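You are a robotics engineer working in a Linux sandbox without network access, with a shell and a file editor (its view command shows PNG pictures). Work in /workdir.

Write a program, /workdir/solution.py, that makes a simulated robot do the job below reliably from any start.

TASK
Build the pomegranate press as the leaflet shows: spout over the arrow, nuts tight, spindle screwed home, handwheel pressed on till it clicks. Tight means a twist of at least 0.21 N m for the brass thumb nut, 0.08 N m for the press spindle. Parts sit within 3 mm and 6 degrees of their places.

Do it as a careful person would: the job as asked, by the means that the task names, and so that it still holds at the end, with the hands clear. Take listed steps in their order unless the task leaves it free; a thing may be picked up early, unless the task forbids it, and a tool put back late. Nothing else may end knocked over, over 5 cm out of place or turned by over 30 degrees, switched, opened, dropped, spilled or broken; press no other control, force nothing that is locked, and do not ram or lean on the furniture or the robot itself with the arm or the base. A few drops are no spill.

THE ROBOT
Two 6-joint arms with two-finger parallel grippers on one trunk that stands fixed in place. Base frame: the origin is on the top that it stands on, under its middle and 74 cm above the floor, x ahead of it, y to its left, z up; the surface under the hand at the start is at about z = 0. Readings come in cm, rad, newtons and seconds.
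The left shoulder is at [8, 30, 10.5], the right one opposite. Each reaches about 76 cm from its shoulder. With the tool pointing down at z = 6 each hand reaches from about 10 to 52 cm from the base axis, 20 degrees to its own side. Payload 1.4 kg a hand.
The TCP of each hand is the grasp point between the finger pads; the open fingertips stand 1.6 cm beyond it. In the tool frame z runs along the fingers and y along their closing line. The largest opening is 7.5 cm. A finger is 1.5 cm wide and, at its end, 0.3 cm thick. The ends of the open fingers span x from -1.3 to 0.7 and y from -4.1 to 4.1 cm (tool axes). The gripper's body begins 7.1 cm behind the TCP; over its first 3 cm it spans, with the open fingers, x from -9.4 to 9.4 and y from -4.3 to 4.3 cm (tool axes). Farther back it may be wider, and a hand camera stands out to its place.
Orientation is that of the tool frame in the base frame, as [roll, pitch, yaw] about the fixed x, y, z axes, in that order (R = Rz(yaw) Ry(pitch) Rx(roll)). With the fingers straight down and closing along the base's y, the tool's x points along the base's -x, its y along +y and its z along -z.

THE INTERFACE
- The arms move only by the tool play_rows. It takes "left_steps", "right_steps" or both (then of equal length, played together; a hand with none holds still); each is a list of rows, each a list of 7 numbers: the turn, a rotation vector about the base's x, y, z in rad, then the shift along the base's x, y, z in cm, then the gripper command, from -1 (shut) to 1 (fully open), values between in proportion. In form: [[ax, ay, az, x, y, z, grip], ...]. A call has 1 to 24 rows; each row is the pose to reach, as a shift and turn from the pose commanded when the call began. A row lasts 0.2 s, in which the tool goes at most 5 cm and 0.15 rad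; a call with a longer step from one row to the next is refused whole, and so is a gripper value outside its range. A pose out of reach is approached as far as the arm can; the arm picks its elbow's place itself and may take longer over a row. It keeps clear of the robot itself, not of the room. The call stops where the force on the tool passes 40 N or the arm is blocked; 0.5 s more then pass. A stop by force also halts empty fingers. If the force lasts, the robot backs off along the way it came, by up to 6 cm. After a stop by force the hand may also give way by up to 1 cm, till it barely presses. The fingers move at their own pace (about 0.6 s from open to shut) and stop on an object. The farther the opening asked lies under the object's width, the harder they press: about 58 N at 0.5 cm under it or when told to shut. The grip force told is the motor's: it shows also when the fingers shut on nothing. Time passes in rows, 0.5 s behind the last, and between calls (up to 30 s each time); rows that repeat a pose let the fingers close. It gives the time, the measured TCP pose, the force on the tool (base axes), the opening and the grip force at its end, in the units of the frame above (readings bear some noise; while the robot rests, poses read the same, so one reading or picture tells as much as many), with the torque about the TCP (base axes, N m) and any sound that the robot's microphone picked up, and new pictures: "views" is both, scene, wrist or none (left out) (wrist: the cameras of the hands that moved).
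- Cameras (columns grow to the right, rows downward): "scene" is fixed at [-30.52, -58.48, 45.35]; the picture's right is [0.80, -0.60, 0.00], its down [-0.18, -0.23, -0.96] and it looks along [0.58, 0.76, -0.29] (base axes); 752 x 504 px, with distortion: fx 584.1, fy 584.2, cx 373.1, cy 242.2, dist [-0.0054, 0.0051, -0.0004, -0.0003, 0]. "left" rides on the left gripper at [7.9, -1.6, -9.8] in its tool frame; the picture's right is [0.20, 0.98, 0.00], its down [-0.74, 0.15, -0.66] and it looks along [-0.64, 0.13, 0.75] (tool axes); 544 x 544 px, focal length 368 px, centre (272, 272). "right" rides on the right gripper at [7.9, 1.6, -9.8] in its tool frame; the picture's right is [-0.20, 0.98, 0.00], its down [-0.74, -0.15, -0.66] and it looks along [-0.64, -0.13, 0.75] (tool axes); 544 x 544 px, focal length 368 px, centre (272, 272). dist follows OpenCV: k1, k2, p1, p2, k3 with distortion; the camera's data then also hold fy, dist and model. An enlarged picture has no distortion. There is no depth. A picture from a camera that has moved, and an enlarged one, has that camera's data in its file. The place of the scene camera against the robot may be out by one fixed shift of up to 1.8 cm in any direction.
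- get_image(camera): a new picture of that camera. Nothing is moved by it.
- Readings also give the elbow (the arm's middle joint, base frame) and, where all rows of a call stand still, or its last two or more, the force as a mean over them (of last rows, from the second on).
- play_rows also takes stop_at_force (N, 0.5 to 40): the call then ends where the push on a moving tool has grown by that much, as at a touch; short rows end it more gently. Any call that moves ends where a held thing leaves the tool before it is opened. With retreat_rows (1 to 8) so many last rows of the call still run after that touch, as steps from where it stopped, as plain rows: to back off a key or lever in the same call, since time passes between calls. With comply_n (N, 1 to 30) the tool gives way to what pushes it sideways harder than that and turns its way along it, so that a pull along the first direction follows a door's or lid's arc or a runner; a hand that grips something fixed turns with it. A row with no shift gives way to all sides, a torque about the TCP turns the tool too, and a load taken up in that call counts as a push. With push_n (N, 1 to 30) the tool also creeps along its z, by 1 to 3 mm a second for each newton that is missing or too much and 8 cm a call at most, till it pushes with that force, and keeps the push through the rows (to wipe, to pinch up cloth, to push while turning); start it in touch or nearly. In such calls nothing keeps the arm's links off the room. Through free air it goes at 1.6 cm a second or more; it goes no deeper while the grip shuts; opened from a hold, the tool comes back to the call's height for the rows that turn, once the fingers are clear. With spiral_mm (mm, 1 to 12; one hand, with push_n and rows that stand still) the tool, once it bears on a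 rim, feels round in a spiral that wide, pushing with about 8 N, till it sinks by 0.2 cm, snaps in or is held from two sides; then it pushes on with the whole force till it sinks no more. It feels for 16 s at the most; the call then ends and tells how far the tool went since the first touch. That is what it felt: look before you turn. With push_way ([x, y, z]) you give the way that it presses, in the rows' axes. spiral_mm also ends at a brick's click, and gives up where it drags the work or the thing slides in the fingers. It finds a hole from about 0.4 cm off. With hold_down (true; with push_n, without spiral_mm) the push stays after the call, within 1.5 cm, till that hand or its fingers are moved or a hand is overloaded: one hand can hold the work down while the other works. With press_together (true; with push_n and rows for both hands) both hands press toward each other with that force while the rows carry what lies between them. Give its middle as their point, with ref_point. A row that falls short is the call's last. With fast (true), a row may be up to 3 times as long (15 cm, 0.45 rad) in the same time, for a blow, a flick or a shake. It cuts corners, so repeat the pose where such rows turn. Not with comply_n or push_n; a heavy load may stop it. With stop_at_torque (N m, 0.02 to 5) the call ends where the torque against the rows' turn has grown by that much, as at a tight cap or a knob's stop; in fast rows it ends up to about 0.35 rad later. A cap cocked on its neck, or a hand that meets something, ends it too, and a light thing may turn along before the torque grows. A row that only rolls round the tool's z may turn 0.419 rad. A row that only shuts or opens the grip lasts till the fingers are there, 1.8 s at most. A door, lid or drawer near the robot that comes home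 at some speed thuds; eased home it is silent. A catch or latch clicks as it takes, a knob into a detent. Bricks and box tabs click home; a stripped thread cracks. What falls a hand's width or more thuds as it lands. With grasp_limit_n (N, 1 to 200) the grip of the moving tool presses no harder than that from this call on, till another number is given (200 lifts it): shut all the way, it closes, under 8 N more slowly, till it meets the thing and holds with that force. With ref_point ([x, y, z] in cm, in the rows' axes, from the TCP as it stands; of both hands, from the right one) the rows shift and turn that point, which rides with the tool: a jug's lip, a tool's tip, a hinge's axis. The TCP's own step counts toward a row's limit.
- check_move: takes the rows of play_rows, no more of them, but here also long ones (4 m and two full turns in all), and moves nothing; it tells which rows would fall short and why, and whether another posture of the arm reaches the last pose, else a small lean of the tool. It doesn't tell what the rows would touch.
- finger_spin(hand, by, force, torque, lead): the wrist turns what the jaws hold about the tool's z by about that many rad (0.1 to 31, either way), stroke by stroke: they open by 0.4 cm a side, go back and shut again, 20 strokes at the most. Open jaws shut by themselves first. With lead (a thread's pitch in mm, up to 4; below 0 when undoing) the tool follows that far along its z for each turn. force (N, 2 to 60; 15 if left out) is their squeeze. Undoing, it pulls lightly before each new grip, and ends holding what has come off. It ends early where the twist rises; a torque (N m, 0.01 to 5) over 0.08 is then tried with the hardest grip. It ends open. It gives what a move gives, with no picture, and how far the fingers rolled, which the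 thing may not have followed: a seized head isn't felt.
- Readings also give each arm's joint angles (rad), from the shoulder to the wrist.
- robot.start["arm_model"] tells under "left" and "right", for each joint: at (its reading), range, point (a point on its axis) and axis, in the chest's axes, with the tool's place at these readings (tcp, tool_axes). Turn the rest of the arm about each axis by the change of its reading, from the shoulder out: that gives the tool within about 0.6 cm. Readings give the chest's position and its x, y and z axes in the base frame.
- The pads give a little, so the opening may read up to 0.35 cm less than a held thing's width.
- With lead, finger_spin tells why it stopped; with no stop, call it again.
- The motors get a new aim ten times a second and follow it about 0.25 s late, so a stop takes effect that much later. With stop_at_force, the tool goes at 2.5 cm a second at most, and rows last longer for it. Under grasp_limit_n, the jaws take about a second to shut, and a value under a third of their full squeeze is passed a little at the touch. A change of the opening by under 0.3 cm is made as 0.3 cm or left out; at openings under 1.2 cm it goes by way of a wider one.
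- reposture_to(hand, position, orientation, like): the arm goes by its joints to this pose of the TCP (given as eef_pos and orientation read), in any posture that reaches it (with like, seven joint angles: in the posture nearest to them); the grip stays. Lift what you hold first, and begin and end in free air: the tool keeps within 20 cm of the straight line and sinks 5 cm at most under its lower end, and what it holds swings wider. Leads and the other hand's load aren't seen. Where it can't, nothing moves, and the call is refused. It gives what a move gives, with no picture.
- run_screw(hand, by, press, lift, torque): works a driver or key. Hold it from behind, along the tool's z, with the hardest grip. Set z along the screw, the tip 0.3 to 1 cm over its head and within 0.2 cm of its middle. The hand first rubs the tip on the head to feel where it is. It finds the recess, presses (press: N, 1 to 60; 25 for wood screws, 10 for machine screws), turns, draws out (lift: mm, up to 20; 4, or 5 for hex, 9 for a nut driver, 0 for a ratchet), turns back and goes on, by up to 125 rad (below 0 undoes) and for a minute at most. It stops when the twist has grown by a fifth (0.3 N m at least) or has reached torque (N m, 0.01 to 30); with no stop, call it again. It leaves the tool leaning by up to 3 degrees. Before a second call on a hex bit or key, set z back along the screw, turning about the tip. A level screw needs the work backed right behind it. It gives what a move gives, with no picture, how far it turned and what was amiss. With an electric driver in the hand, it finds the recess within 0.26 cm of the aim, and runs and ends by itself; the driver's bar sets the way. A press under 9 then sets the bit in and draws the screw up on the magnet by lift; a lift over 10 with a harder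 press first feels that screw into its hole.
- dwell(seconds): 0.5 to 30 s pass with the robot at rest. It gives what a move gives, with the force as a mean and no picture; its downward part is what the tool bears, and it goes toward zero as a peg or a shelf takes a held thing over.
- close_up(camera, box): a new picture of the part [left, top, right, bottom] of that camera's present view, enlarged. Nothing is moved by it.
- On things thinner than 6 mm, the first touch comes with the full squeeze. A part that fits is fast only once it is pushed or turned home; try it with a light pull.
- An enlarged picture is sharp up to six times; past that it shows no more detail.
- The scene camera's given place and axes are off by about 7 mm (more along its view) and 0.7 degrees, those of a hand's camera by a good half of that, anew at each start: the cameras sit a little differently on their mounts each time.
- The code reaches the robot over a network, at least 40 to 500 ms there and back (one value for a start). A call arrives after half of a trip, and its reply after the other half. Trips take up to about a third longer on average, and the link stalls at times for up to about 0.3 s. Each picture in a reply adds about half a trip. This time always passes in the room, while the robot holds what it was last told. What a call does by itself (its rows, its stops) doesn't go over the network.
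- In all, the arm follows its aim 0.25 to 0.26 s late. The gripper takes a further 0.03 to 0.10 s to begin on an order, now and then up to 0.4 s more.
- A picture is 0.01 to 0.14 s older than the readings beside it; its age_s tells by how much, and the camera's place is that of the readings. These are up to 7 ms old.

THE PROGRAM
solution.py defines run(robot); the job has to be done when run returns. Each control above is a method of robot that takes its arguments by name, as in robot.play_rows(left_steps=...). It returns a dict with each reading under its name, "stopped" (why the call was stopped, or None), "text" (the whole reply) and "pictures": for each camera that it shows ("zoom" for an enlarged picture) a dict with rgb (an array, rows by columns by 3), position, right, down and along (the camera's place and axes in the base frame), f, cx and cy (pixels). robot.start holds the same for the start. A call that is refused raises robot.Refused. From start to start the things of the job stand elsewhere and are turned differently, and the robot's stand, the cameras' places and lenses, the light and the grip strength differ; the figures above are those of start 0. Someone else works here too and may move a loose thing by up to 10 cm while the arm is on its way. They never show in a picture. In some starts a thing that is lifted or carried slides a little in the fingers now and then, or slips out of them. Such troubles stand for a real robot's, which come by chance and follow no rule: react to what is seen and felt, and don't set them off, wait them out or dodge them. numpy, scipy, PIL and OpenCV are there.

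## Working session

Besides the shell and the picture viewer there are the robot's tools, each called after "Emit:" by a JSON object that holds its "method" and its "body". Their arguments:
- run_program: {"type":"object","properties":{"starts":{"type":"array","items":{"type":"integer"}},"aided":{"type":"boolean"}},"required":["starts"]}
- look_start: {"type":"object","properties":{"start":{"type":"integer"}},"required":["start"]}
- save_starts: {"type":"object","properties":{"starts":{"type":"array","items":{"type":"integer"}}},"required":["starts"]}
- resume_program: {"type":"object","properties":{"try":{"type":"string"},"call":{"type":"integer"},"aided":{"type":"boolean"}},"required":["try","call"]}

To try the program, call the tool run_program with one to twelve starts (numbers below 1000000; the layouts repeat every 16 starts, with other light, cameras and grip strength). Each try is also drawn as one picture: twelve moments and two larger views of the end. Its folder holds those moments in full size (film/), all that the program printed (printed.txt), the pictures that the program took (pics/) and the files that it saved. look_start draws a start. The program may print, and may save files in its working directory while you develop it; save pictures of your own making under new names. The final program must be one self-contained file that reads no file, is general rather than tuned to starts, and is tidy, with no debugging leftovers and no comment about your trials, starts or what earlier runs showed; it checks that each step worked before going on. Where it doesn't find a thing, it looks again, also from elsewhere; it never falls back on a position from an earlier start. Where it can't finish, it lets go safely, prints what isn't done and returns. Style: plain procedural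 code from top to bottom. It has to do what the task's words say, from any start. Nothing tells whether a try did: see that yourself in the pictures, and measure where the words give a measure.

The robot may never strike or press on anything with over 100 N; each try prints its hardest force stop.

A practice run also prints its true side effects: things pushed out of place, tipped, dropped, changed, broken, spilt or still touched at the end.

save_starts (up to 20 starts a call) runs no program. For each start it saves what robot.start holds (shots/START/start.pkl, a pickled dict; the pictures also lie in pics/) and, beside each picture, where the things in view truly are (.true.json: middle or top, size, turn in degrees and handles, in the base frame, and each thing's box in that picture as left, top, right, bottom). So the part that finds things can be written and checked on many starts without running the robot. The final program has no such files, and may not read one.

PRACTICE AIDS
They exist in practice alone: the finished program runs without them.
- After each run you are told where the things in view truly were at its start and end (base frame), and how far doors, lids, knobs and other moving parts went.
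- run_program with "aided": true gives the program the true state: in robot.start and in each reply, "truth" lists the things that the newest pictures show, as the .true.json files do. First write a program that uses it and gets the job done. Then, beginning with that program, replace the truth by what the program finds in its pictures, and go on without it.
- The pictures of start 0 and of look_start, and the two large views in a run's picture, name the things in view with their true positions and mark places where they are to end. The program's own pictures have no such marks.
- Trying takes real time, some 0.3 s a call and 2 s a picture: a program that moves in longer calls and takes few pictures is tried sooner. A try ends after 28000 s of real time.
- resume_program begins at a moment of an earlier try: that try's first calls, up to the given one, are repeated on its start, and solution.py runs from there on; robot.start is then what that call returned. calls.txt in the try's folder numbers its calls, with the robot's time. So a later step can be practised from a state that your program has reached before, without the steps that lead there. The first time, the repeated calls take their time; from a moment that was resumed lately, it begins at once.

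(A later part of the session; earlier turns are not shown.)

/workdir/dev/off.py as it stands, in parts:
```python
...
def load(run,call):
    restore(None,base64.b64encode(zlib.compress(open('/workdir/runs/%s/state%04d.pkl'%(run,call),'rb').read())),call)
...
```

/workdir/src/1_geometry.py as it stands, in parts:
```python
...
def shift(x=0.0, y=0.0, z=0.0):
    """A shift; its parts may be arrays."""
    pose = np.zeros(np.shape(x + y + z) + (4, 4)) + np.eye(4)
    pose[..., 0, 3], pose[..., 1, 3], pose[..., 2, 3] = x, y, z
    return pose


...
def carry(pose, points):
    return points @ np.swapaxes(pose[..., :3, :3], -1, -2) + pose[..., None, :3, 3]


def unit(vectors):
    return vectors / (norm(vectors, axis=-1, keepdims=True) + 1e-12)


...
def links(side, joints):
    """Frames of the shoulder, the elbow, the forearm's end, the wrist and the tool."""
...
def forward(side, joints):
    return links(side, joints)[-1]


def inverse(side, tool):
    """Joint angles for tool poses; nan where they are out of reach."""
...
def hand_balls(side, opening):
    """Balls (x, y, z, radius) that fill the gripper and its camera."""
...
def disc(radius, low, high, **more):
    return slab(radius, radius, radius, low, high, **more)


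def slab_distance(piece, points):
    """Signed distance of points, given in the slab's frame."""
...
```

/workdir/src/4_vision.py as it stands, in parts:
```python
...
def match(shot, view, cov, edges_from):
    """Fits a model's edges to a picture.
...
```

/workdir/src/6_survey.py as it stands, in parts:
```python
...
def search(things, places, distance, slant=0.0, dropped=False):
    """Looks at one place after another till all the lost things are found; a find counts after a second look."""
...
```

```bash
cd /workdir && grep -E "probe|SAYS" runs/026_start8/notes.txt | cut -c1-150 | awk '{k=$3; if(k!=p){print "--"}; p=k; print}' | awk '/^--/{if(n){for(i=(n>5?n-4:1);i<=n;i++)print b[i]}; n=0; next}{b[++n]=$0}END{for(i=(n>5?n-4:1);i<=n;i++)print b[i]}'; python - <<'E'
import pickle,collections
P=pickle.load(open('/workdir/runs/026_start8/guard.pkl','rb'))
for q,g,t in P[:4]: print(round(g,2),repr(t[:400]))
E
```

```text
3: SAYS every row is in reach 
4: SAYS left hand would fall short row 2 (row 2: the arm would meet the robot's body; short by 2.3 cm and 0.0 rad; no clear posture reaches the last p
5: SAYS left hand would fall short row 2 (row 2: the arm would meet the robot's body; short by 2.4 cm and 0.0 rad; no clear posture reaches the last p
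6: SAYS left hand would fall short row 2 (row 2: the arm would meet the robot's body; short by 5.3 cm and 0.0 rad; no clear posture reaches the last p
7: SAYS left hand would fall short row 2 (row 2: the arm would meet the robot's body; short by 5.3 cm and 0.0 rad; no clear posture reaches the last p
8: SAYS left hand would fall short row 2 (row 2: the arm would meet the robot's body; short by 4.8 cm and 0.0 rad; no clear posture reaches the last p
9: SAYS every row is in reach 
10: SAYS every row is in reach 
11: SAYS left hand would fall short row 2 (row 2: the arm would meet the robot's body; short by 4.2 cm and 0.0 rad; no clear posture reaches the last 
12: SAYS every row is in reach 
13: SAYS left hand would fall short row 2 (row 2: the arm would meet the robot's body; short by 6.0 cm and 0.0 rad; no clear posture reaches the last 
14: SAYS every row is in reach 
15: SAYS left hand would fall short row 2 (row 2: the arm would meet the robot's body; short by 6.5 cm and 0.0 rad; no clear posture reaches the last 
16: SAYS left hand would fall short row 2 (row 2: the arm would meet the robot's body; short by 5.8 cm and 0.0 rad; no clear posture reaches the last 
17: SAYS left hand would fall short row 2 (row 2: the arm would meet the robot's body; short by 6.1 cm and 0.0 rad; no clear posture reaches the last 
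18: SAYS left hand would fall short row 2 (row 2: the arm would meet the robot's body; short by 3.8 cm and 0.0 rad; no clear posture reaches the last 
19: SAYS every row is in reach 
20: SAYS every row is in reach 
21: SAYS left hand would fall short row 2 (row 2: the arm would meet the robot's body; short by 6.0 cm and 0.0 rad; no clear posture reaches the last 
22: SAYS every row is in reach 
23: SAYS every row is in reach 
24: SAYS every row is in reach 
25: SAYS left hand would fall short row 2 (row 2: the arm would meet the robot's body; short by 5.1 cm and 0.0 rad; no clear posture reaches the last 
26: SAYS every row is in reach 
27: SAYS left hand would fall short row 2 (row 2: the arm would meet the robot's body; short by 5.7 cm and 0.0 rad; no clear posture reaches the last 
28: SAYS every row is in reach 
29: SAYS left hand would fall short row 2 (row 2: the arm would meet the robot's body; short by 1.9 cm and 0.0 rad; no clear posture reaches the last 
30: SAYS left hand would fall short row 2 (row 2: the arm would meet the robot's body; short by 7.0 cm and 0.0 rad; no clear posture reaches the last 
31: SAYS every row is in reach 
32: SAYS every row is in reach 
33: SAYS every row is in reach 
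34: SAYS every row is in reach 
35: SAYS left hand would fall short row 2 (row 2: the arm would meet the robot's body; short by 5.7 cm and 0.0 rad; no clear posture reaches the last 
36: SAYS left hand would fall short row 2 (row 2: the arm would meet the robot's body; short by 3.8 cm and 0.0 rad; no clear posture reaches the last 
37: SAYS left hand would fall short row 2 (row 2: the arm would meet the robot's body; short by 6.3 cm and 0.0 rad; no clear posture reaches the last 
38: SAYS left hand would fall short row 2 (row 2: the arm would meet the robot's body; short by 6.0 cm and 0.0 rad; no clear posture reaches the last 
39: SAYS every row is in reach 
40: SAYS every row is in reach 
41: SAYS left hand would fall short row 2 (row 2: the arm would meet the robot's body; short by 4.7 cm and 0.0 rad; another posture of the arm reaches
42: SAYS left hand would fall short row 2 (row 2: the arm would meet the robot's body; short by 0.5 cm and 0.0 rad; no clear posture reaches the last 
43: SAYS every row is in reach 
44: SAYS left hand would fall short row 2 (row 2: the arm would meet the robot's body; short by 4.6 cm and 0.0 rad; no clear posture reaches the last 
45: SAYS left hand would fall short row 2 (row 2: the arm would meet the robot's body; short by 5.8 cm and 0.0 rad; another posture of the arm reaches
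46: SAYS left hand would fall short row 2 (row 2: the arm would meet the robot's body; short by 2.0 cm and 0.0 rad; no clear posture reaches the last 
47: SAYS left hand would fall short row 2 (row 2: the arm would meet the robot's body; short by 1.9 cm and 0.0 rad; no clear posture reaches the last 
48: SAYS left hand would fall short row 2 (row 2: the arm would meet the robot's body; short by 4.3 cm and 0.0 rad; no clear posture reaches the last 
49: SAYS every row is in reach 
50: SAYS every row is in reach 
51: SAYS left hand would fall short row 2 (row 2: the arm would meet the robot's body; short by 1.0 cm and 0.0 rad; no clear posture reaches the last 
52: SAYS left hand would fall short row 2 (row 2: the arm would meet the robot's body; short by 6.3 cm and 0.0 rad; no clear posture reaches the last 
53: SAYS left hand would fall short row 2 (row 2: the arm would meet the robot's body; short by 4.9 cm and 0.0 rad; no clear posture reaches the last 
54: SAYS every row is in reach 
55: SAYS every row is in reach 
56: SAYS left hand would fall short row 2 (row 2: the arm would meet the robot's body; short by 3.2 cm and 0.0 rad; no clear posture reaches the last 
57: SAYS left hand would fall short row 2 (row 2: the arm would meet the robot's body; short by 5.1 cm and 0.0 rad; no clear posture reaches the last 
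58: SAYS left hand would fall short row 2 (row 2: the arm would meet the robot's body; short by 3.5 cm and 0.0 rad; no clear posture reaches the last 
59: SAYS left hand would fall short row 2 (row 2: the arm would meet the robot's body; short by 6.3 cm and 0.0 rad; no clear posture reaches the last 
60: SAYS every row is in reach 
61: SAYS every row is in reach 
62: SAYS every row is in reach 
63: SAYS every row is in reach 
64: SAYS left hand would fall short row 2 (row 2: the arm would meet the robot's body; short by 3.8 cm and 0.0 rad; no clear posture reaches the last 
65: SAYS every row is in reach 
66: SAYS every row is in reach 
67: SAYS left hand would fall short row 2 (row 2: the arm would meet the robot's body; short by 4.2 cm and 0.0 rad; no clear posture reaches the last 
68: SAYS left hand would fall short row 2 (row 2: the arm would meet the robot's body; short by 4.2 cm and 0.0 rad; no clear posture reaches the last 
69: SAYS left hand would fall short row 2 (row 2: the arm would meet the robot's body; short by 2.4 cm and 0.0 rad; no clear posture reaches the last 
70: SAYS left hand would fall short row 2 (row 2: the arm would meet the robot's body; short by 2.5 cm and 0.0 rad; no clear posture reaches the last 
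71: SAYS left hand would fall short row 2 (row 2: the arm would meet the robot's body; short by 5.4 cm and 0.0 rad; no clear posture reaches the last 
72: SAYS every row is in reach 
73: SAYS left hand would fall short row 2 (row 2: the arm would meet the robot's body; short by 5.8 cm and 0.0 rad; no clear posture reaches the last 
74: SAYS every row is in reach 
75: SAYS left hand would fall short row 2 (row 2: the arm would meet the robot's body; short by 1.5 cm and 0.0 rad; no clear posture reaches the last 
76: SAYS every row is in reach 
77: SAYS every row is in reach 
78: SAYS left hand would fall short row 2 (row 2: the arm would meet the robot's body; short by 1.3 cm and 0.0 rad; no clear posture reaches the last 
79: SAYS left hand would fall short row 2 (row 2: the arm would meet the robot's body; short by 2.8 cm and 0.0 rad; no clear posture reaches the last 
80: SAYS every row is in reach 
81: SAYS left hand would fall short row 2 (row 2: the arm would meet the robot's body; short by 6.5 cm and 0.0 rad; no clear posture reaches the last 
82: SAYS every row is in reach 
83: SAYS every row is in reach 
84: SAYS left hand would fall short row 2 (row 2: the arm would meet the robot's body; short by 2.3 cm and 0.0 rad; no clear posture reaches the last 
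85: SAYS left hand would fall short row 2 (row 2: the arm would meet the robot's body; short by 0.7 cm and 0.0 rad; no clear posture reaches the last 
86: SAYS left hand would fall short row 2 (row 2: the arm would meet the robot's body; short by 4.9 cm and 0.0 rad; no clear posture reaches the last 
87: SAYS left hand would fall short row 2 (row 2: the arm would meet the robot's body; short by 2.8 cm and 0.0 rad; no clear posture reaches the last 
88: SAYS every row is in reach 
89: SAYS left hand would fall short row 2 (row 2: the arm would meet the robot's body; short by 3.5 cm and 0.0 rad; no clear posture reaches the last 
90: SAYS left hand would fall short row 2 (row 2: the arm would meet the robot's body; short by 6.2 cm and 0.0 rad; no clear posture reaches the last 
91: SAYS left hand would fall short row 2 (row 2: the arm would meet the robot's body; short by 3.4 cm and 0.0 rad; no clear posture reaches the last 
92: SAYS every row is in reach 
93: SAYS left hand would fall short row 2 (row 2: the arm would meet the robot's body; short by 3.4 cm and 0.0 rad; no clear posture reaches the last 
94: SAYS every row is in reach 
95: SAYS every row is in reach 
96: SAYS every row is in reach 
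97: SAYS left hand would fall short row 2 (row 2: the arm would meet the robot's body; short by 2.3 cm and 0.0 rad; no clear posture reaches the last 
98: SAYS every row is in reach 
99: SAYS left hand would fall short row 2 (row 2: the arm would meet the robot's body; short by 1.4 cm and 0.0 rad; no clear posture reaches the last 
100: SAYS left hand would fall short row 2 (row 2: the arm would meet the robot's body; short by 0.5 cm and 0.0 rad; no clear posture reaches the last
101: SAYS left hand would fall short row 2 (row 2: the arm would meet the robot's body; short by 5.9 cm and 0.0 rad; no clear posture reaches the last
102: SAYS left hand would fall short row 2 (row 2: the arm would meet the robot's body; short by 1.6 cm and 0.0 rad; no clear posture reaches the last
103: SAYS left hand would fall short row 2 (row 2: the arm would meet the robot's body; short by 2.2 cm and 0.0 rad; no clear posture reaches the last
104: SAYS every row is in reach 
105: SAYS left hand would fall short row 2 (row 2: the arm would meet the robot's body; short by 2.3 cm and 0.0 rad; another posture of the arm reache
106: SAYS left hand would fall short row 2 (row 2: the arm would meet the robot's body; short by 7.5 cm and 0.0 rad; no clear posture reaches the last
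107: SAYS every row is in reach 
108: SAYS left hand would fall short row 2 (row 2: the arm would meet the robot's body; short by 5.7 cm and 0.0 rad; no clear posture reaches the last
109: SAYS left hand would fall short row 2 (row 2: the arm would meet the robot's body; short by 1.9 cm and 0.0 rad; no clear posture reaches the last
110: SAYS left hand would fall short row 2 (row 2: the arm would meet the robot's body; short by 4.1 cm and 0.0 rad; no clear posture reaches the last
111: SAYS left hand would fall short row 2 (row 2: the arm would meet the robot's body; short by 7.8 cm and 0.0 rad; no clear posture reaches the last
112: SAYS every row is in reach 
113: SAYS every row is in reach 
114: SAYS every row is in reach 
115: SAYS left hand would fall short row 2 (row 2: the arm would meet the robot's body; short by 7.6 cm and 0.0 rad; no clear posture reaches the last
116: SAYS every row is in reach 
117: SAYS left hand would fall short row 2 (row 2: the arm would meet the robot's body; short by 3.3 cm and 0.0 rad; no clear posture reaches the last
118: SAYS every row is in reach 
119: SAYS left hand would fall short row 2 (row 2: the arm would meet the robot's body; short by 2.3 cm and 0.0 rad; no clear posture reaches the last
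120: SAYS every row is in reach 
121: SAYS every row is in reach 
122: SAYS left hand would fall short row 2 (row 2: the arm would meet the robot's body; short by 1.8 cm and 0.0 rad; no clear posture reaches the last
123: SAYS left hand would fall short row 2 (row 2: the arm would meet the robot's body; short by 1.9 cm and 0.0 rad; no clear posture reaches the last
124: SAYS every row is in reach 
125: SAYS left hand would fall short row 2 (row 2: the arm would meet the robot's body; short by 4.2 cm and 0.0 rad; no clear posture reaches the last
126: SAYS left hand would fall short row 2 (row 2: the arm would meet the robot's body; short by 4.1 cm and 0.0 rad; no clear posture reaches the last
127: SAYS left hand would fall short row 2 (row 2: the arm would meet the robot's body; short by 3.4 cm and 0.0 rad; no clear posture reaches the last
128: SAYS left hand would fall short row 2 (row 2: the arm would meet the robot's body; short by 3.4 cm and 0.0 rad; no clear posture reaches the last
129: SAYS every row is in reach 
130: SAYS left hand would fall short row 2 (row 2: the arm would meet the robot's body; short by 2.4 cm and 0.0 rad; no clear posture reaches the last
131: SAYS left hand would fall short row 2 (row 2: the arm would meet the robot's body; short by 5.7 cm and 0.0 rad; no clear posture reaches the last
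132: SAYS left hand would fall short row 2 (row 2: the arm would meet the robot's body; short by 9.0 cm and 0.0 rad; no clear posture reaches the last
133: SAYS every row is in reach 
137: SAYS left hand would fall short row 2 (row 2: the arm would meet the robot's body; short by 4.0 cm and 0.0 rad; no clear posture reaches the last
138: SAYS left hand would fall short row 2 (row 2: the arm would meet the robot's body; short by 3.3 cm and 0.0 rad; no clear posture reaches the last
139: SAYS left hand would fall short row 2 (row 2: the arm would meet the robot's body; short by 7.7 cm and 0.0 rad; no clear posture reaches the last
140: SAYS left hand would fall short row 2 (row 2: the arm would meet the robot's body; short by 7.1 cm and 0.0 rad; another posture of the arm reache
141: SAYS left hand would fall short row 2 (row 2: the arm would meet the robot's body; short by 0.4 cm and 0.0 rad; another posture of the arm reache
142: SAYS every row is in reach 
143: SAYS left hand would fall short row 2 (row 2: the arm would meet the robot's body; short by 2.4 cm and 0.0 rad; no clear posture reaches the last
144: SAYS left hand would fall short row 2 (row 2: the arm would meet the robot's body; short by 3.1 cm and 0.0 rad; no clear posture reaches the last
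145: SAYS left hand would fall short row 2 (row 2: the arm would meet the robot's body; short by 3.5 cm and 0.0 rad; no clear posture reaches the last
146: SAYS left hand would fall short row 2 (row 2: the arm would meet the robot's body; short by 2.8 cm and 0.0 rad; no clear posture reaches the last
147: SAYS every row is in reach 
148: SAYS every row is in reach 
149: SAYS every row is in reach 
150: SAYS left hand would fall short row 2 (row 2: the arm would meet the robot's body; short by 0.6 cm and 0.0 rad; no clear posture reaches the last
151: SAYS left hand would fall short row 2 (row 2: the arm would meet the robot's body; short by 6.0 cm and 0.0 rad; no clear posture reaches the last
152: SAYS every row is in reach 
153: SAYS every row is in reach 
154: SAYS left hand would fall short row 2 (row 2: the arm would meet the robot's body; short by 3.6 cm and 0.0 rad; no clear posture reaches the last
155: SAYS left hand would fall short row 2 (row 2: the arm would meet the robot's body; short by 5.5 cm and 0.0 rad; no clear posture reaches the last
156: SAYS left hand would fall short row 2 (row 2: the arm would meet the robot's body; short by 3.5 cm and 0.0 rad; no clear posture reaches the last
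157: SAYS every row is in reach 
158: SAYS left hand would fall short row 2 (row 2: the arm would meet the robot's body; short by 7.5 cm and 0.0 rad; no clear posture reaches the last
159: SAYS left hand would fall short row 2 (row 2: the arm would meet the robot's body; short by 1.9 cm and 0.0 rad; no clear posture reaches the last
160: SAYS every row is in reach 
161: SAYS left hand would fall short row 2 (row 2: the arm would meet the robot's body; short by 0.8 cm and 0.0 rad; no clear posture reaches the last
162: SAYS left hand would fall short row 2 (row 2: the arm would meet the robot's body; short by 0.9 cm and 0.0 rad; no clear posture reaches the last
163: SAYS left hand would fall short row 2 (row 2: the arm would meet the robot's body; short by 4.6 cm and 0.0 rad; no clear posture reaches the last
164: SAYS left hand would fall short row 2 (row 2: the arm would meet the robot's body; short by 2.1 cm and 0.0 rad; no clear posture reaches the last
165: SAYS every row is in reach 
166: SAYS left hand would fall short row 2 (row 2: the arm would meet the robot's body; short by 4.8 cm and 0.0 rad; no clear posture reaches the last
167: SAYS left hand would fall short row 2 (row 2: the arm would meet the robot's body; short by 8.5 cm and 0.0 rad; no clear posture reaches the last
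168: SAYS left hand would fall short row 2 (row 2: the arm would meet the robot's body; short by 3.3 cm and 0.0 rad; no clear posture reaches the last
170: SAYS every row is in reach 
171: SAYS every row is in reach 
172: SAYS every row is in reach 
173: SAYS every row is in reach 
174: SAYS every row is in reach 
175: SAYS left hand would fall short row 2 (row 2: the arm would meet the robot's body; short by 4.7 cm and 0.0 rad; no clear posture reaches the last
176: SAYS every row is in reach 
177: SAYS left hand would fall short row 2 (row 2: the arm would meet the robot's body; short by 4.4 cm and 0.0 rad; no clear posture reaches the last
178: SAYS left hand would fall short row 2 (row 2: the arm would meet the robot's body; short by 3.8 cm and 0.0 rad; no clear posture reaches the last
179: SAYS every row is in reach 
180: SAYS left hand would fall short row 2 (row 2: the arm would meet the robot's body; short by 2.7 cm and 0.0 rad; no clear posture reaches the last
181: SAYS every row is in reach 
182: SAYS every row is in reach 
183: SAYS every row is in reach 
184: SAYS left hand would fall short row 2 (row 2: the arm would meet the robot's body; short by 2.7 cm and 0.0 rad; no clear posture reaches the last
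185: SAYS every row is in reach 
186: SAYS left hand would fall short row 2 (row 2: the arm would meet the robot's body; short by 3.4 cm and 0.0 rad; no clear posture reaches the last
187: SAYS every row is in reach 
188: SAYS every row is in reach 
189: SAYS every row is in reach 
190: SAYS left hand would fall short row 2 (row 2: the arm would meet the robot's body; short by 7.0 cm and 0.0 rad; no clear posture reaches the last
191: SAYS every row is in reach 
192: SAYS left hand would fall short row 2 (row 2: the arm would meet the robot's body; short by 3.3 cm and 0.0 rad; no clear posture reaches the last
193: SAYS every row is in reach 
194: SAYS every row is in reach 
195: SAYS every row is in reach 
196: SAYS left hand would fall short row 2 (row 2: the arm would meet the robot's body; short by 3.9 cm and 0.0 rad; no clear posture reaches the last
197: SAYS left hand would fall short row 2 (row 2: the arm would meet the robot's body; short by 5.4 cm and 0.0 rad; no clear posture reaches the last
198: SAYS every row is in reach 
199: SAYS left hand would fall short row 2 (row 2: the arm would meet the robot's body; short by 3.6 cm and 0.0 rad; no clear posture reaches the last
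200: SAYS left hand would fall short row 2 (row 2: the arm would meet the robot's body; short by 3.6 cm and 0.0 rad; no clear posture reaches the last
201: SAYS every row is in reach 
202: SAYS every row is in reach 
203: SAYS left hand would fall short row 2 (row 2: the arm would meet the robot's body; short by 4.7 cm and 0.0 rad; no clear posture reaches the last
204: SAYS every row is in reach 
205: SAYS left hand would fall short row 2 (row 2: the arm would meet the robot's body; short by 2.5 cm and 0.0 rad; no clear posture reaches the last
206: SAYS left hand would fall short row 2 (row 2: the arm would meet the robot's body; short by 3.8 cm and 0.0 rad; no clear posture reaches the last
207: SAYS left hand would fall short row 2 (row 2: the arm would meet the robot's body; short by 3.7 cm and 0.0 rad; no clear posture reaches the last
208: SAYS left hand would fall short row 2 (row 2: the arm would meet the robot's body; short by 3.3 cm and 0.0 rad; no clear posture reaches the last
209: SAYS every row is in reach 
210: SAYS every row is in reach 
211: SAYS every row is in reach 
212: SAYS every row is in reach 
213: SAYS left hand would fall short row 2 (row 2: the arm would meet the robot's body; short by 6.2 cm and 0.0 rad; no clear posture reaches the last
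214: SAYS left hand would fall short row 2 (row 2: the arm would meet the robot's body; short by 1.9 cm and 0.0 rad; no clear posture reaches the last
215: SAYS every row is in reach 
216: SAYS every row is in reach 
217: SAYS every row is in reach 
218: SAYS every row is in reach 
219: SAYS left hand would fall short row 2 (row 2: the arm would meet the robot's body; short by 2.2 cm and 0.0 rad; no clear posture reaches the last
220: SAYS left hand would fall short row 2 (row 2: the arm would meet the robot's body; short by 5.7 cm and 0.0 rad; no clear posture reaches the last
221: SAYS every row is in reach 
222: SAYS left hand would fall short row 2 (row 2: the arm would meet the robot's body; short by 2.6 cm and 0.0 rad; no clear posture reaches the last
223: SAYS left hand would fall short row 2 (row 2: the arm would meet the robot's body; short by 5.6 cm and 0.0 rad; no clear posture reaches the last
224: SAYS left hand would fall short row 2 (row 2: the arm would meet the robot's body; short by 7.2 cm and 0.0 rad; no clear posture reaches the last
225: SAYS left hand would fall short row 2 (row 2: the arm would meet the robot's body; short by 5.5 cm and 0.0 rad; no clear posture reaches the last
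226: SAYS every row is in reach 
227: SAYS every row is in reach 
228: SAYS every row is in reach 
229: SAYS left hand would fall short row 2 (row 2: the arm would meet the robot's body; short by 1.6 cm and 0.0 rad; no clear posture reaches the last
230: SAYS every row is in reach 
231: SAYS left hand would fall short row 2 (row 2: the arm would meet the robot's body; short by 0.8 cm and 0.0 rad; no clear posture reaches the last
232: SAYS every row is in reach 
233: SAYS every row is in reach 
234: SAYS left hand would fall short row 2 (row 2: the arm would meet the robot's body; short by 4.3 cm and 0.0 rad; no clear posture reaches the last
235: SAYS left hand would fall short row 2 (row 2: the arm would meet the robot's body; short by 3.9 cm and 0.0 rad; no clear posture reaches the last
236: SAYS every row is in reach 
237: SAYS left hand would fall short row 2 (row 2: the arm would meet the robot's body; short by 5.6 cm and 0.0 rad; no clear posture reaches the last
238: SAYS left hand would fall short row 2 (row 2: the arm would meet the robot's body; short by 6.7 cm and 0.0 rad; no clear posture reaches the last
239: SAYS left hand would fall short row 2 (row 2: the arm would meet the robot's body; short by 3.7 cm and 0.0 rad; no clear posture reaches the last
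240: SAYS every row is in reach 
241: SAYS left hand would fall short row 2 (row 2: the arm would meet the robot's body; short by 5.7 cm and 0.0 rad; another posture of the arm reache
242: SAYS left hand would fall short row 2 (row 2: the arm would meet the robot's body; short by 1.1 cm and 0.0 rad; no clear posture reaches the last
243: SAYS left hand would fall short row 2 (row 2: the arm would meet the robot's body; short by 3.6 cm and 0.0 rad; no clear posture reaches the last
244: SAYS every row is in reach 
245: SAYS every row is in reach 
246: SAYS every row is in reach 
247: SAYS left hand would fall short row 2 (row 2: the arm would meet the robot's body; short by 0.4 cm and 0.0 rad; no clear posture reaches the last
248: SAYS every row is in reach 
249: SAYS left hand would fall short row 2 (row 2: the arm would meet the robot's body; short by 3.8 cm and 0.0 rad; no clear posture reaches the last
250: SAYS left hand would fall short row 2 (row 2: the arm would meet the robot's body; short by 3.6 cm and 0.0 rad; no clear posture reaches the last
251: SAYS left hand would fall short row 2 (row 2: the arm would meet the robot's body; short by 7.0 cm and 0.0 rad; no clear posture reaches the last
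252: SAYS every row is in reach 
253: SAYS left hand would fall short row 2 (row 2: the arm would meet the robot's body; short by 5.9 cm and 0.0 rad; no clear posture reaches the last
254: SAYS left hand would fall short row 2 (row 2: the arm would meet the robot's body; short by 5.8 cm and 0.0 rad; no clear posture reaches the last
255: SAYS every row is in reach 
256: SAYS every row is in reach 
257: SAYS every row is in reach 
258: SAYS left hand would fall short row 2 (row 2: the arm would meet the robot's body; short by 4.4 cm and 0.0 rad; no clear posture reaches the last
259: SAYS left hand would fall short row 2 (row 2: the arm would meet the robot's body; short by 4.1 cm and 0.0 rad; no clear posture reaches the last
260: SAYS every row is in reach 
261: SAYS every row is in reach 
262: SAYS every row is in reach 
285: probe 0.80 0.04 [ 0.17  0.28 -0.07  0.19  0.01 -0.03] [5.4, 4.0, 2.7] [] False
286: probe 0.80 0.02 [ 0.24  0.29  0.08 -0.02  0.08  0.07] [4.6, 4.2, 2.5] [] False
287: probe 0.80 -0.00 [ 0.09  0.69 -0.75  0.28 -0.02  0.04] [5.3, 3.8, 4.1] [] False
288: probe 0.80 -0.02 [ 0.02  0.61 -0.38  0.17 -0.17  0.01] [1.6, 1.2, 1.4] [] False
289: probe 0.80 -0.04 [ 0.01  1.   -1.13  0.48 -0.15  0.06] [2.9, 1.4, 2.0] [] False
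311: probe 0.90 0.04 [ 0.15  0.22 -0.05  0.11  0.    0.18] [4.1, 4.6, 1.6] [] False
312: probe 0.90 0.02 [ 0.04  0.58 -0.55  0.03 -0.08  0.14] [3.2, 3.5, -0.1] [] False
313: probe 0.90 -0.00 [ 0.    0.73 -0.43 -0.13  0.02 -0.03] [-2.5, -0.8, -1.3] [] False
314: probe 0.90 -0.02 [ 0.19  0.18  0.65 -0.43  0.06 -0.09] [6.7, 4.8, 1.9] [] False
315: probe 0.90 -0.04 [ 0.19  0.46  0.01  0.05  0.03 -0.05] [6.5, 4.9, 2.6] [] False
337: probe 1.00 0.04 [ 0.19  1.16 -0.83  0.25  0.02  0.05] [1.3, 1.0, -0.1] [] False
338: probe 1.00 0.02 [ 0.24  1.48 -1.34  0.32 -0.16  0.06] [7.3, 6.2, 2.1] [] False
339: probe 1.00 -0.00 [ 0.25  0.95 -0.8   0.31  0.07 -0.09] [9.8, 8.0, 2.7] [] False
340: probe 1.00 -0.02 [ 0.1   1.61 -1.77  0.9   0.05  0.08] [1.9, 1.1, -1.1] [] False
341: probe 1.00 -0.04 [ 0.16  1.16 -0.7   0.29 -0.23  0.08] [0.4, 0.4, -1.7] [] False
363: probe 1.10 0.04 [ 0.16  0.71 -0.06  0.15  0.25 -0.26] [4.6, 4.8, -0.3] [] False
364: probe 1.10 0.02 [ 0.36  0.3   0.49 -0.15  0.03 -0.03] [0.5, 1.1, -0.6] [] False
365: probe 1.10 -0.00 [ 0.25  0.23  0.53 -0.02 -0.    0.  ] [-0.2, 2.3, -0.2] [] False
366: probe 1.10 -0.02 [ 0.22  0.44  0.    0.3  -0.06  0.07] [5.9, 4.1, 0.6] [] False
367: probe 1.10 -0.04 [ 0.32  1.49 -1.8   0.93 -0.03  0.04] [2.6, 2.3, -0.9] [] False
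381: probe 1.20 0.20 [ 0.05  0.91 -0.61  0.5  -0.02  0.02] [10.4, 12.6, -0.8] [] False
382: probe 1.20 0.18 [ 0.18  1.35 -1.08  0.59 -0.08 -0.03] [-4.0, -3.8, -1.6] [] False
383: probe 1.20 0.16 [ 0.14  0.17  1.24 -0.43 -0.    0.  ] [4.5, 4.4, 0.0] [] False
384: probe 1.20 0.14 [ 0.24  1.14 -1.16  0.7   0.26 -0.03] [9.4, 10.0, -1.4] [] False
385: probe 1.20 0.12 [ 0.17  0.83 -0.33  0.19 -0.18  0.05] [6.1, 7.0, -0.4] [] False
386: SAYS the left upper arm leant on something, up to 10 N 
386: probe 1.20 0.10 [-0.27  0.28  1.04 -0.52  0.07  0.04] [5.8, 6.6, 0.5] ['the left upper arm leant on something, up to 10 N'] False
387: SAYS the left upper arm leant on something, up to 14 N 
387: probe 1.20 0.08 [-1.27  0.87 -0.11  0.16  0.18 -0.05] [-2.0, 1.8, -0.2] ['the left upper arm leant on something, up to 14 N'] False
388: SAYS the left upper arm leant on something, up to 16 N 
388: probe 1.20 0.06 [-2.12  0.46  0.7  -0.53 -0.09 -0.02] [7.3, 12.8, 0.0] ['the left upper arm leant on something, up to 16 N'] False
389: SAYS the left upper arm leant on something, up to 15 N 
391: SAYS the left forearm leant on something, up to 9 N 
391: probe 1.30 0.42 [-0.38  0.7   0.06  0.27 -0.29  0.  ] [4.5, 10.4, -0.1] ['the left forearm leant on something, up to 9 N'] False
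392: SAYS the left forearm leant on something, up to 16 N 
392: probe 1.30 0.40 [-0.96 -0.17  1.34 -0.71  0.44 -0.03] [-4.6, -2.2, -0.2] ['the left forearm leant on something, up to 16 N'] False
393: SAYS the left forearm leant on something, up to 11 N 
393: probe 1.30 0.38 [-2.02  0.15  0.49 -0.19  0.09  0.02] [1.7, 10.5, -1.3] ['the left forearm leant on something, up to 11 N'] False
394: SAYS the left forearm leant on something, up to 11 N 
-0.59 'every row is in reach'
-0.46 "left hand would fall short: row 2 (row 2: the arm would meet the robot's body; short by 2.3 cm and 0.0 rad; no clear posture reaches the last pose from here; it does with the tool turned by [-0.157, 0.209, 0.017] rad about the base axes)"
0.3 "left hand would fall short: row 2 (row 2: the arm would meet the robot's body; short by 2.4 cm and 0.0 rad; no clear posture reaches the last pose from here; it does with the tool turned by [0.244, 0.052, 0.087] rad about the base axes)"
-0.48 "left hand would fall short: row 2 (row 2: the arm would meet the robot's body; short by 5.3 cm and 0.0 rad; no clear posture reaches the last pose from here; it does with the tool turned by [0.454, 0.244, -0.087] rad about the base axes)"
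```

```bash
cd /workdir && cat > tmp/gd.py <<'E'
exec(open('/workdir/dev/off.py').read())
from scipy.optimize import differential_evolution as de
P=pickle.load(open('/workdir/runs/026_start8/guard.pkl','rb'))
P=[p for p in P if 'row 1' not in p[2] and ('body' in p[2] or 'every' in p[2])]
Q=np.array([p[0] for p in P]); bad=np.array(['body' in p[2] for p in P]); g=np.array([p[1] for p in P])
print(len(P),bad.sum(),'old gap: bad max',np.sort(g[bad])[-8:],'good min',np.sort(g[~bad])[:8])
fr=links('left',Q); hb=hand_balls('left',7.5); C=carry(fr[-1],hb[:,:3])
L=carry(inv(fr[0]),C)  # in upper arm frame
r=hb[:,3]
def f(x):
    col=slab_distance(disc(x[0],-5,x[1],bevel=x[5]),C-[6,30,0])-r
    up=np.sqrt(L[...,0]**2+L[...,1]**2+(L[...,2]-L[...,2].clip(x[3],x[4]))**2)-x[2]-r
    return np.minimum(col.min(1),up.min(1))
def loss(x): d=f(x); return np.where(bad,1/(1+np.exp(-d*4)),1/(1+np.exp(d*4))).sum()
res=de(loss,[(3,9),(4,18),(2,8),(-3,10),(10,26),(0,3)],seed=1,maxiter=40,popsize=10,polish=False); d=f(res.x)
print(res.x,res.fun,np.sort(d[bad])[-10:],np.sort(d[~bad])[:10])
for x in ([5.5,11,4.6,5,5,0.04],[6.5,12,4.6,5,5,0.04],[6.0,14,5,0,20,0.04]):
    d=f(x); print(x,np.sort(d[bad])[-10:],np.sort(d[~bad])[:10])
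E
python tmp/gd.py
```

```text
260 146 old gap: bad max [1.06 1.17 1.3  1.33 1.41 1.54 1.55 1.78] good min [-0.93 -0.87 -0.85 -0.74 -0.74 -0.64 -0.63 -0.61]
[ 6.13 11.74  3.65 -2.7  10.16  2.89] 42.347219614252886 [0.67 0.68 0.84 0.86 1.12 1.32 1.75 2.03 2.42 2.79] [-0.88 -0.67 -0.22 -0.19 -0.18 -0.1  -0.08  0.01  0.02  0.03]
[5.5, 11, 4.6, 5, 5, 0.04] [1.6  1.63 1.76 1.76 1.82 1.86 2.57 2.9  2.96 3.14] [-0.93 -0.87 -0.61 -0.59 -0.59 -0.54 -0.3  -0.2  -0.16 -0.03]
[6.5, 12, 4.6, 5, 5, 0.04] [0.6  0.63 0.76 0.76 0.82 0.86 1.57 1.85 2.14 2.29] [-1.45 -0.97 -0.95 -0.93 -0.87 -0.87 -0.8  -0.79 -0.78 -0.71]
[6.0, 14, 5, 0, 20, 0.04] [0.63 0.66 0.72 0.85 1.   1.17 1.63 1.7  2.04 2.31] [-1.85 -1.75 -1.53 -1.53 -1.51 -1.45 -1.42 -1.38 -1.32 -1.31]
```

```bash
cd /workdir && cat > tmp/gd2.py <<'E'
exec(open('/workdir/dev/off.py').read())
import re
P=pickle.load(open('/workdir/runs/026_start8/guard.pkl','rb'))
Q=np.array([p[0] for p in P]); bad=np.array(['body' in p[2] for p in P])
short=np.array([float(re.search(r'short by ([\d.]+) cm',p[2]).group(1)) if b else 0 for p,b in zip(P,bad)])
T=forward('left',Q); a=np.arctan2(T[:,1,3]-30,T[:,0,3]-6); d=unit(np.c_[2*np.cos(a),2*np.sin(a),12+0*a])
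T2=shift(*(d*short[:,None]).T)@T; Q2=inverse('left',T2)[bad]
fr=links('left',Q2); hb=hand_balls('left',7.5); C=carry(fr[-1],hb[:,:3]); r=hb[:,3]
col=slab_distance(disc(5.5,0,11),C-[6,30,0])-r
L=carry(inv(fr[0]),C); up=np.sqrt(L[...,0]**2+L[...,1]**2+(L[...,2]-L[...,2].clip(0,20))**2)-4-r
rows=[]
for i in range(len(Q2)):
    k=col[i].argmin(); m=up[i].argmin()
    rows.append(np.r_[col[i,k],hb[k,:3],norm(C[i,k,:2]-[6,30])-r[k],C[i,k,2],up[i,m],hb[m,:3],L[i,m,2]])
rows=np.array(rows); print(np.percentile(np.minimum(rows[:,0],rows[:,6]),[0,5,25,50,75,95,100]))
o=np.argsort(np.minimum(rows[:,0],rows[:,6])); np.set_printoptions(precision=1); print(rows[o][::5])
E
python tmp/gd2.py
```

```text
[-0.52  0.22  0.72  1.01  1.26  2.53  3.47]
[[  1.6   8.6  -1.7 -10.6   4.2  14.6  -0.5   8.6  -1.7 -10.6   3.5]
 [  3.8   8.6  -1.7 -10.6   4.   16.9   0.1   8.6  -1.7 -10.6   4.9]
 [  2.9   8.6  -1.7 -10.6   3.3  16.    0.3   8.6  -1.7 -10.6   3.4]
 [  3.9   8.6  -1.7 -10.6   4.3  16.9   0.3   8.6  -1.7 -10.6   4.9]
 [  4.1   8.6  -1.7 -10.6   3.8  17.2   0.5   8.6  -1.7 -10.6   5.3]
 [  3.1   8.6  -1.7 -10.6   4.4  16.1   0.6   8.6  -1.7 -10.6   4.5]
 [  0.7   8.6  -1.7 -10.6   5.1  13.2   0.8  -0.8   2.8  -8.3  -1.9]
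 [  1.8  -4.3   4.8  -4.6   6.6  13.    0.7  -3.9   5.   -6.1  -1.7]
 [  1.4  -2.9  -4.8  -4.6   6.5  12.3   0.7  -2.2  -5.   -6.1  -0.4]
 [  1.5  -4.3  -4.8  -4.6   6.9  11.9   0.8  -3.9  -5.   -6.1  -0.9]
 [  1.6  -5.6  -4.8  -4.6   6.7  12.3   0.8  -5.6  -5.   -6.1  -0.9]
 [  1.5  -7.3   5.   -6.1   6.4  12.7   0.9  -7.3   5.   -6.1  -1.2]
 [  1.3   0.2   4.3  -2.5   6.7  11.5   0.9   0.2   4.3  -2.5  -2.3]
 [  1.4  -0.5   5.   -6.1   6.8  11.8   0.9  -0.5   5.   -6.1  -2.5]
 [  1.6   0.    4.5  -3.5   7.   11.7   1.   -0.2   4.8  -4.6  -1.3]
 [  1.5  -0.5   5.   -6.1   6.3  12.7   1.   -0.5   5.   -6.1  -2.9]
 [  1.9  -0.5  -5.   -6.1   6.4  13.2   1.   -0.5  -5.   -6.1  -2.9]
 [  1.7   0.   -4.5  -3.5   6.9  12.2   1.1  -0.2  -4.8  -4.6  -0.9]
 [  1.7  -0.5  -5.   -6.1   6.9  12.2   1.1  -0.5  -5.   -6.1  -1.6]
 [  2.    0.2   4.3  -2.5   7.3  12.    1.2  -0.2   4.8  -4.6  -2.6]
 [  1.4  -0.5  -5.   -6.1   6.9  11.4   1.2  -0.5  -5.   -6.1  -3.6]
 [  1.8  -0.5   5.   -6.1   6.7  12.8   1.2  -0.5   5.   -6.1  -1.4]
 [  2.1  -0.2  -4.8  -4.6   7.3  12.3   1.3  -0.5  -5.   -6.1  -1.9]
 [  1.8   0.   -4.5  -3.5   7.2  11.5   1.3  -0.2  -4.8  -4.6  -1.1]
 [  2.1   0.    4.5  -3.5   7.   12.7   1.4  -0.2   4.8  -4.6  -1.6]
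 [  3.4  -0.5  -5.   -6.1   8.9  10.9   1.5   8.6  -1.7 -10.6   4.7]
 [  2.1  -0.5  -5.   -6.1   7.6   9.9   1.7  -0.5  -5.   -6.1  -3.5]
 [  2.3  -0.5  -5.   -6.1   7.8  10.8   2.1  -0.5  -5.   -6.1  -2.2]
 [  3.1  -0.2  -4.8  -4.6   8.5  12.    2.7  -0.2  -4.8  -4.6  -2.3]
 [  3.8  -0.5  -5.   -6.1   9.3   9.1   3.5  -0.5  -5.   -6.1  -3.3]]
```

```bash
cd /workdir && grep -E "detect|spout" runs/024_start53/notes.txt | awk -F: '$1<101' | cut -c1-70 | tr '\n' ';' | cut -c1-2500; echo; cat > tmp/st2.py <<'E'
import re,glob,collections,sys
M=collections.defaultdict(list)
for d in sorted(glob.glob('runs/02[14]_start*')):
    last={}
    for l in open(d+'/notes.txt'):
        if 'THINGS' in l: break
        m=re.match(r'(\d+): detect (full \w+|\w+) ([\d.]+)',l)
        if m: last[m.group(2)]=float(m.group(3))
    for k,v in last.items(): M[k].append((v,d[-2:]))
for k,v in M.items(): print(k,' '.join('%.2f(%s)'%x for x in sorted(v)[:9]),'med',sorted(v)[len(v)//2][0])
E
python tmp/st2.py
```

```text
9: detect base 0.89 [29.27 26.86  0.  ];14: detect hoop 0.82 [42.51  5.51  0.  ];14: detect full block 0.83 [48.27 -7.53  0.  ];14: detect spindle 0.82 [ 27.36 -10.39   0.56];16: detect hoop 0.79 [43.33  6.33  0.  ];18: detect full block 0.98 [49.22 -6.83  0.  ];20: detect spindle 0.65 [ 27.33 -10.19   0.56];23: spout 0.50 0.50;23: detect plunger 0.73 [42.5 62.5  0. ];23: detect wheel 0.77 [45.19 47.86  0.  ];25: detect plunger 0.84 [43.54 62.28  0.  ];27: detect wheel 0.70 [46.07 48.01  0.  ];29: spout 0.99 0.50;29: detect pan 0.78 [30.39 48.59  0.28];31: spout 0.99 0.17;31: detect pan 0.96 [30.29 48.57  0.18];33: detect full rack 0.85 [19.54  4.61  0.  ];35: detect full rack 0.82 [19.34  1.02  0.  ];45: detect bar 0.88 [44.09 26.23  0.  ];45: detect nut 0.68 [47.5  21.93  0.  ];47: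 detect bar 0.71 [43.71 26.11  0.  ];49: detect nut 0.88 [47.76 22.    0.  ];51: detect floor 0.88 [45.38 47.5   0.  ];51: detect nut 0.55 [48.36 23.63  3.13];75: detect nut 0.94 [ 19.04 -11.34   0.  ];77: detect nut 0.95 [ 18.93 -11.3    0.  ];96: detect floor 0.80 [45.58 47.44  0.04];100: detect floor 0.96 [45.46 47.37  0.07];

base 0.50(23) 0.71(20) 0.82(57) 0.83(50) 0.83(58) 0.88(21) 0.89(25) 0.89(53) 0.90(28) med 0.92
hoop 0.72(26) 0.74(22) 0.74(24) 0.76(55) 0.76(61) 0.78(57) 0.78(58) 0.79(19) 0.79(29) med 0.81
full block 0.79(22) 0.85(28) 0.87(57) 0.88(61) 0.92(58) 0.94(54) 0.95(25) 0.95(27) 0.95(49) med 0.95
nut 0.59(28) 0.75(51) 0.79(25) 0.81(21) 0.81(54) 0.81(58) 0.81(59) 0.86(61) 0.89(22) med 0.89
spindle 0.53(27) 0.59(58) 0.60(55) 0.62(61) 0.64(48) 0.65(53) 0.68(26) 0.68(54) 0.68(57) med 0.69
bar 0.64(52) 0.70(21) 0.70(58) 0.71(53) 0.72(57) 0.80(25) 0.80(27) 0.84(49) 0.85(59) med 0.9
floor 0.93(24) 0.94(19) 0.95(51) 0.95(57) 0.96(25) 0.96(28) 0.96(48) 0.96(53) 0.97(50) med 0.97
plunger 0.76(54) 0.84(19) 0.84(53) 0.86(26) 0.86(49) 0.88(58) 0.89(22) 0.89(48) 0.89(51) med 0.89
pan 0.85(25) 0.86(19) 0.87(29) 0.87(57) 0.88(48) 0.88(61) 0.91(52) 0.92(49) 0.93(54) med 0.94
full rack 0.75(61) 0.79(58) 0.81(19) 0.81(26) 0.81(59) 0.82(53) 0.82(55) 0.83(57) 0.86(21) med 0.87
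wheel 0.70(53) 0.89(19) 0.89(28) 0.90(51) 0.90(54) 0.91(21) 0.93(48) 0.93(58) 0.93(61) med 0.94
```

```bash
cd /workdir; wc -l src/*; cat dev/mk.py; cat dev/full.py; cat dev/ed.py
```

```text
   291 src/1_geometry.py
   133 src/2_parts.py
   117 src/3_state.py
   366 src/4_vision.py
   276 src/5_motion.py
   109 src/6_survey.py
   508 src/7_handling.py
   193 src/8_assembly.py
  1993 total
"""mk.py dev|final|EXPERIMENT [run call]...: concatenates src/*.py (+dev hooks, +saved states) into solution.py"""
import sys,glob,base64,zlib
text=''.join(open(f).read() for f in sorted(glob.glob('/workdir/src/[0-9]*.py')))
if sys.argv[1]=='final':
    text=''.join(l for l in text.splitlines(True) if '#DBG' not in l)
else:
    text+='\n'+open('/workdir/dev/hooks.py').read()+'\n'
    text+='RESUME=%r\n'%[(base64.b64encode(zlib.compress(open('/workdir/runs/%s/state%04d.pkl'%(r,int(c)),'rb').read())).decode(),int(c)) for r,c in zip(sys.argv[2::2],sys.argv[3::2])]
    if sys.argv[1]!='dev': text+=open(sys.argv[1]).read()
    text+='\nrun = hooked(run)\n'
open('/workdir/solution.py','w').write(text); compile(text,'solution.py','exec'); print(len(text.splitlines()),'lines')
TRIES = 4
real_run = run
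def run(robot):
    if RESUME:
        resume(robot); globals().update(begin=lambda robot: None, survey=lambda: things_of('base')[0])
    try: real_run(robot)
    finally:
        print('troubles', [n.split(' T[')[0].replace(' TROUBLE', '')[:60] for n in NOTES if 'TROUBLE' in n][:8]); dump('end')
def sub(f,a,b,n=1):
    f='/workdir/src/'+[g for g in sorted(__import__('os').listdir('/workdir/src')) if g.startswith(str(f))][0]
    s=open(f).read(); assert s.count(a)>=1,(f,a); open(f,'w').write(s.replace(a,b) if n==0 else s.replace(a,b,n))
def between(f,a,b,new):
    f='/workdir/src/'+[g for g in sorted(__import__('os').listdir('/workdir/src')) if g.startswith(str(f))][0]
    s=open(f).read(); i=s.index(a); j=s.index(b,i) if b else len(s); open(f,'w').write(s[:i]+new+s[j:])
```

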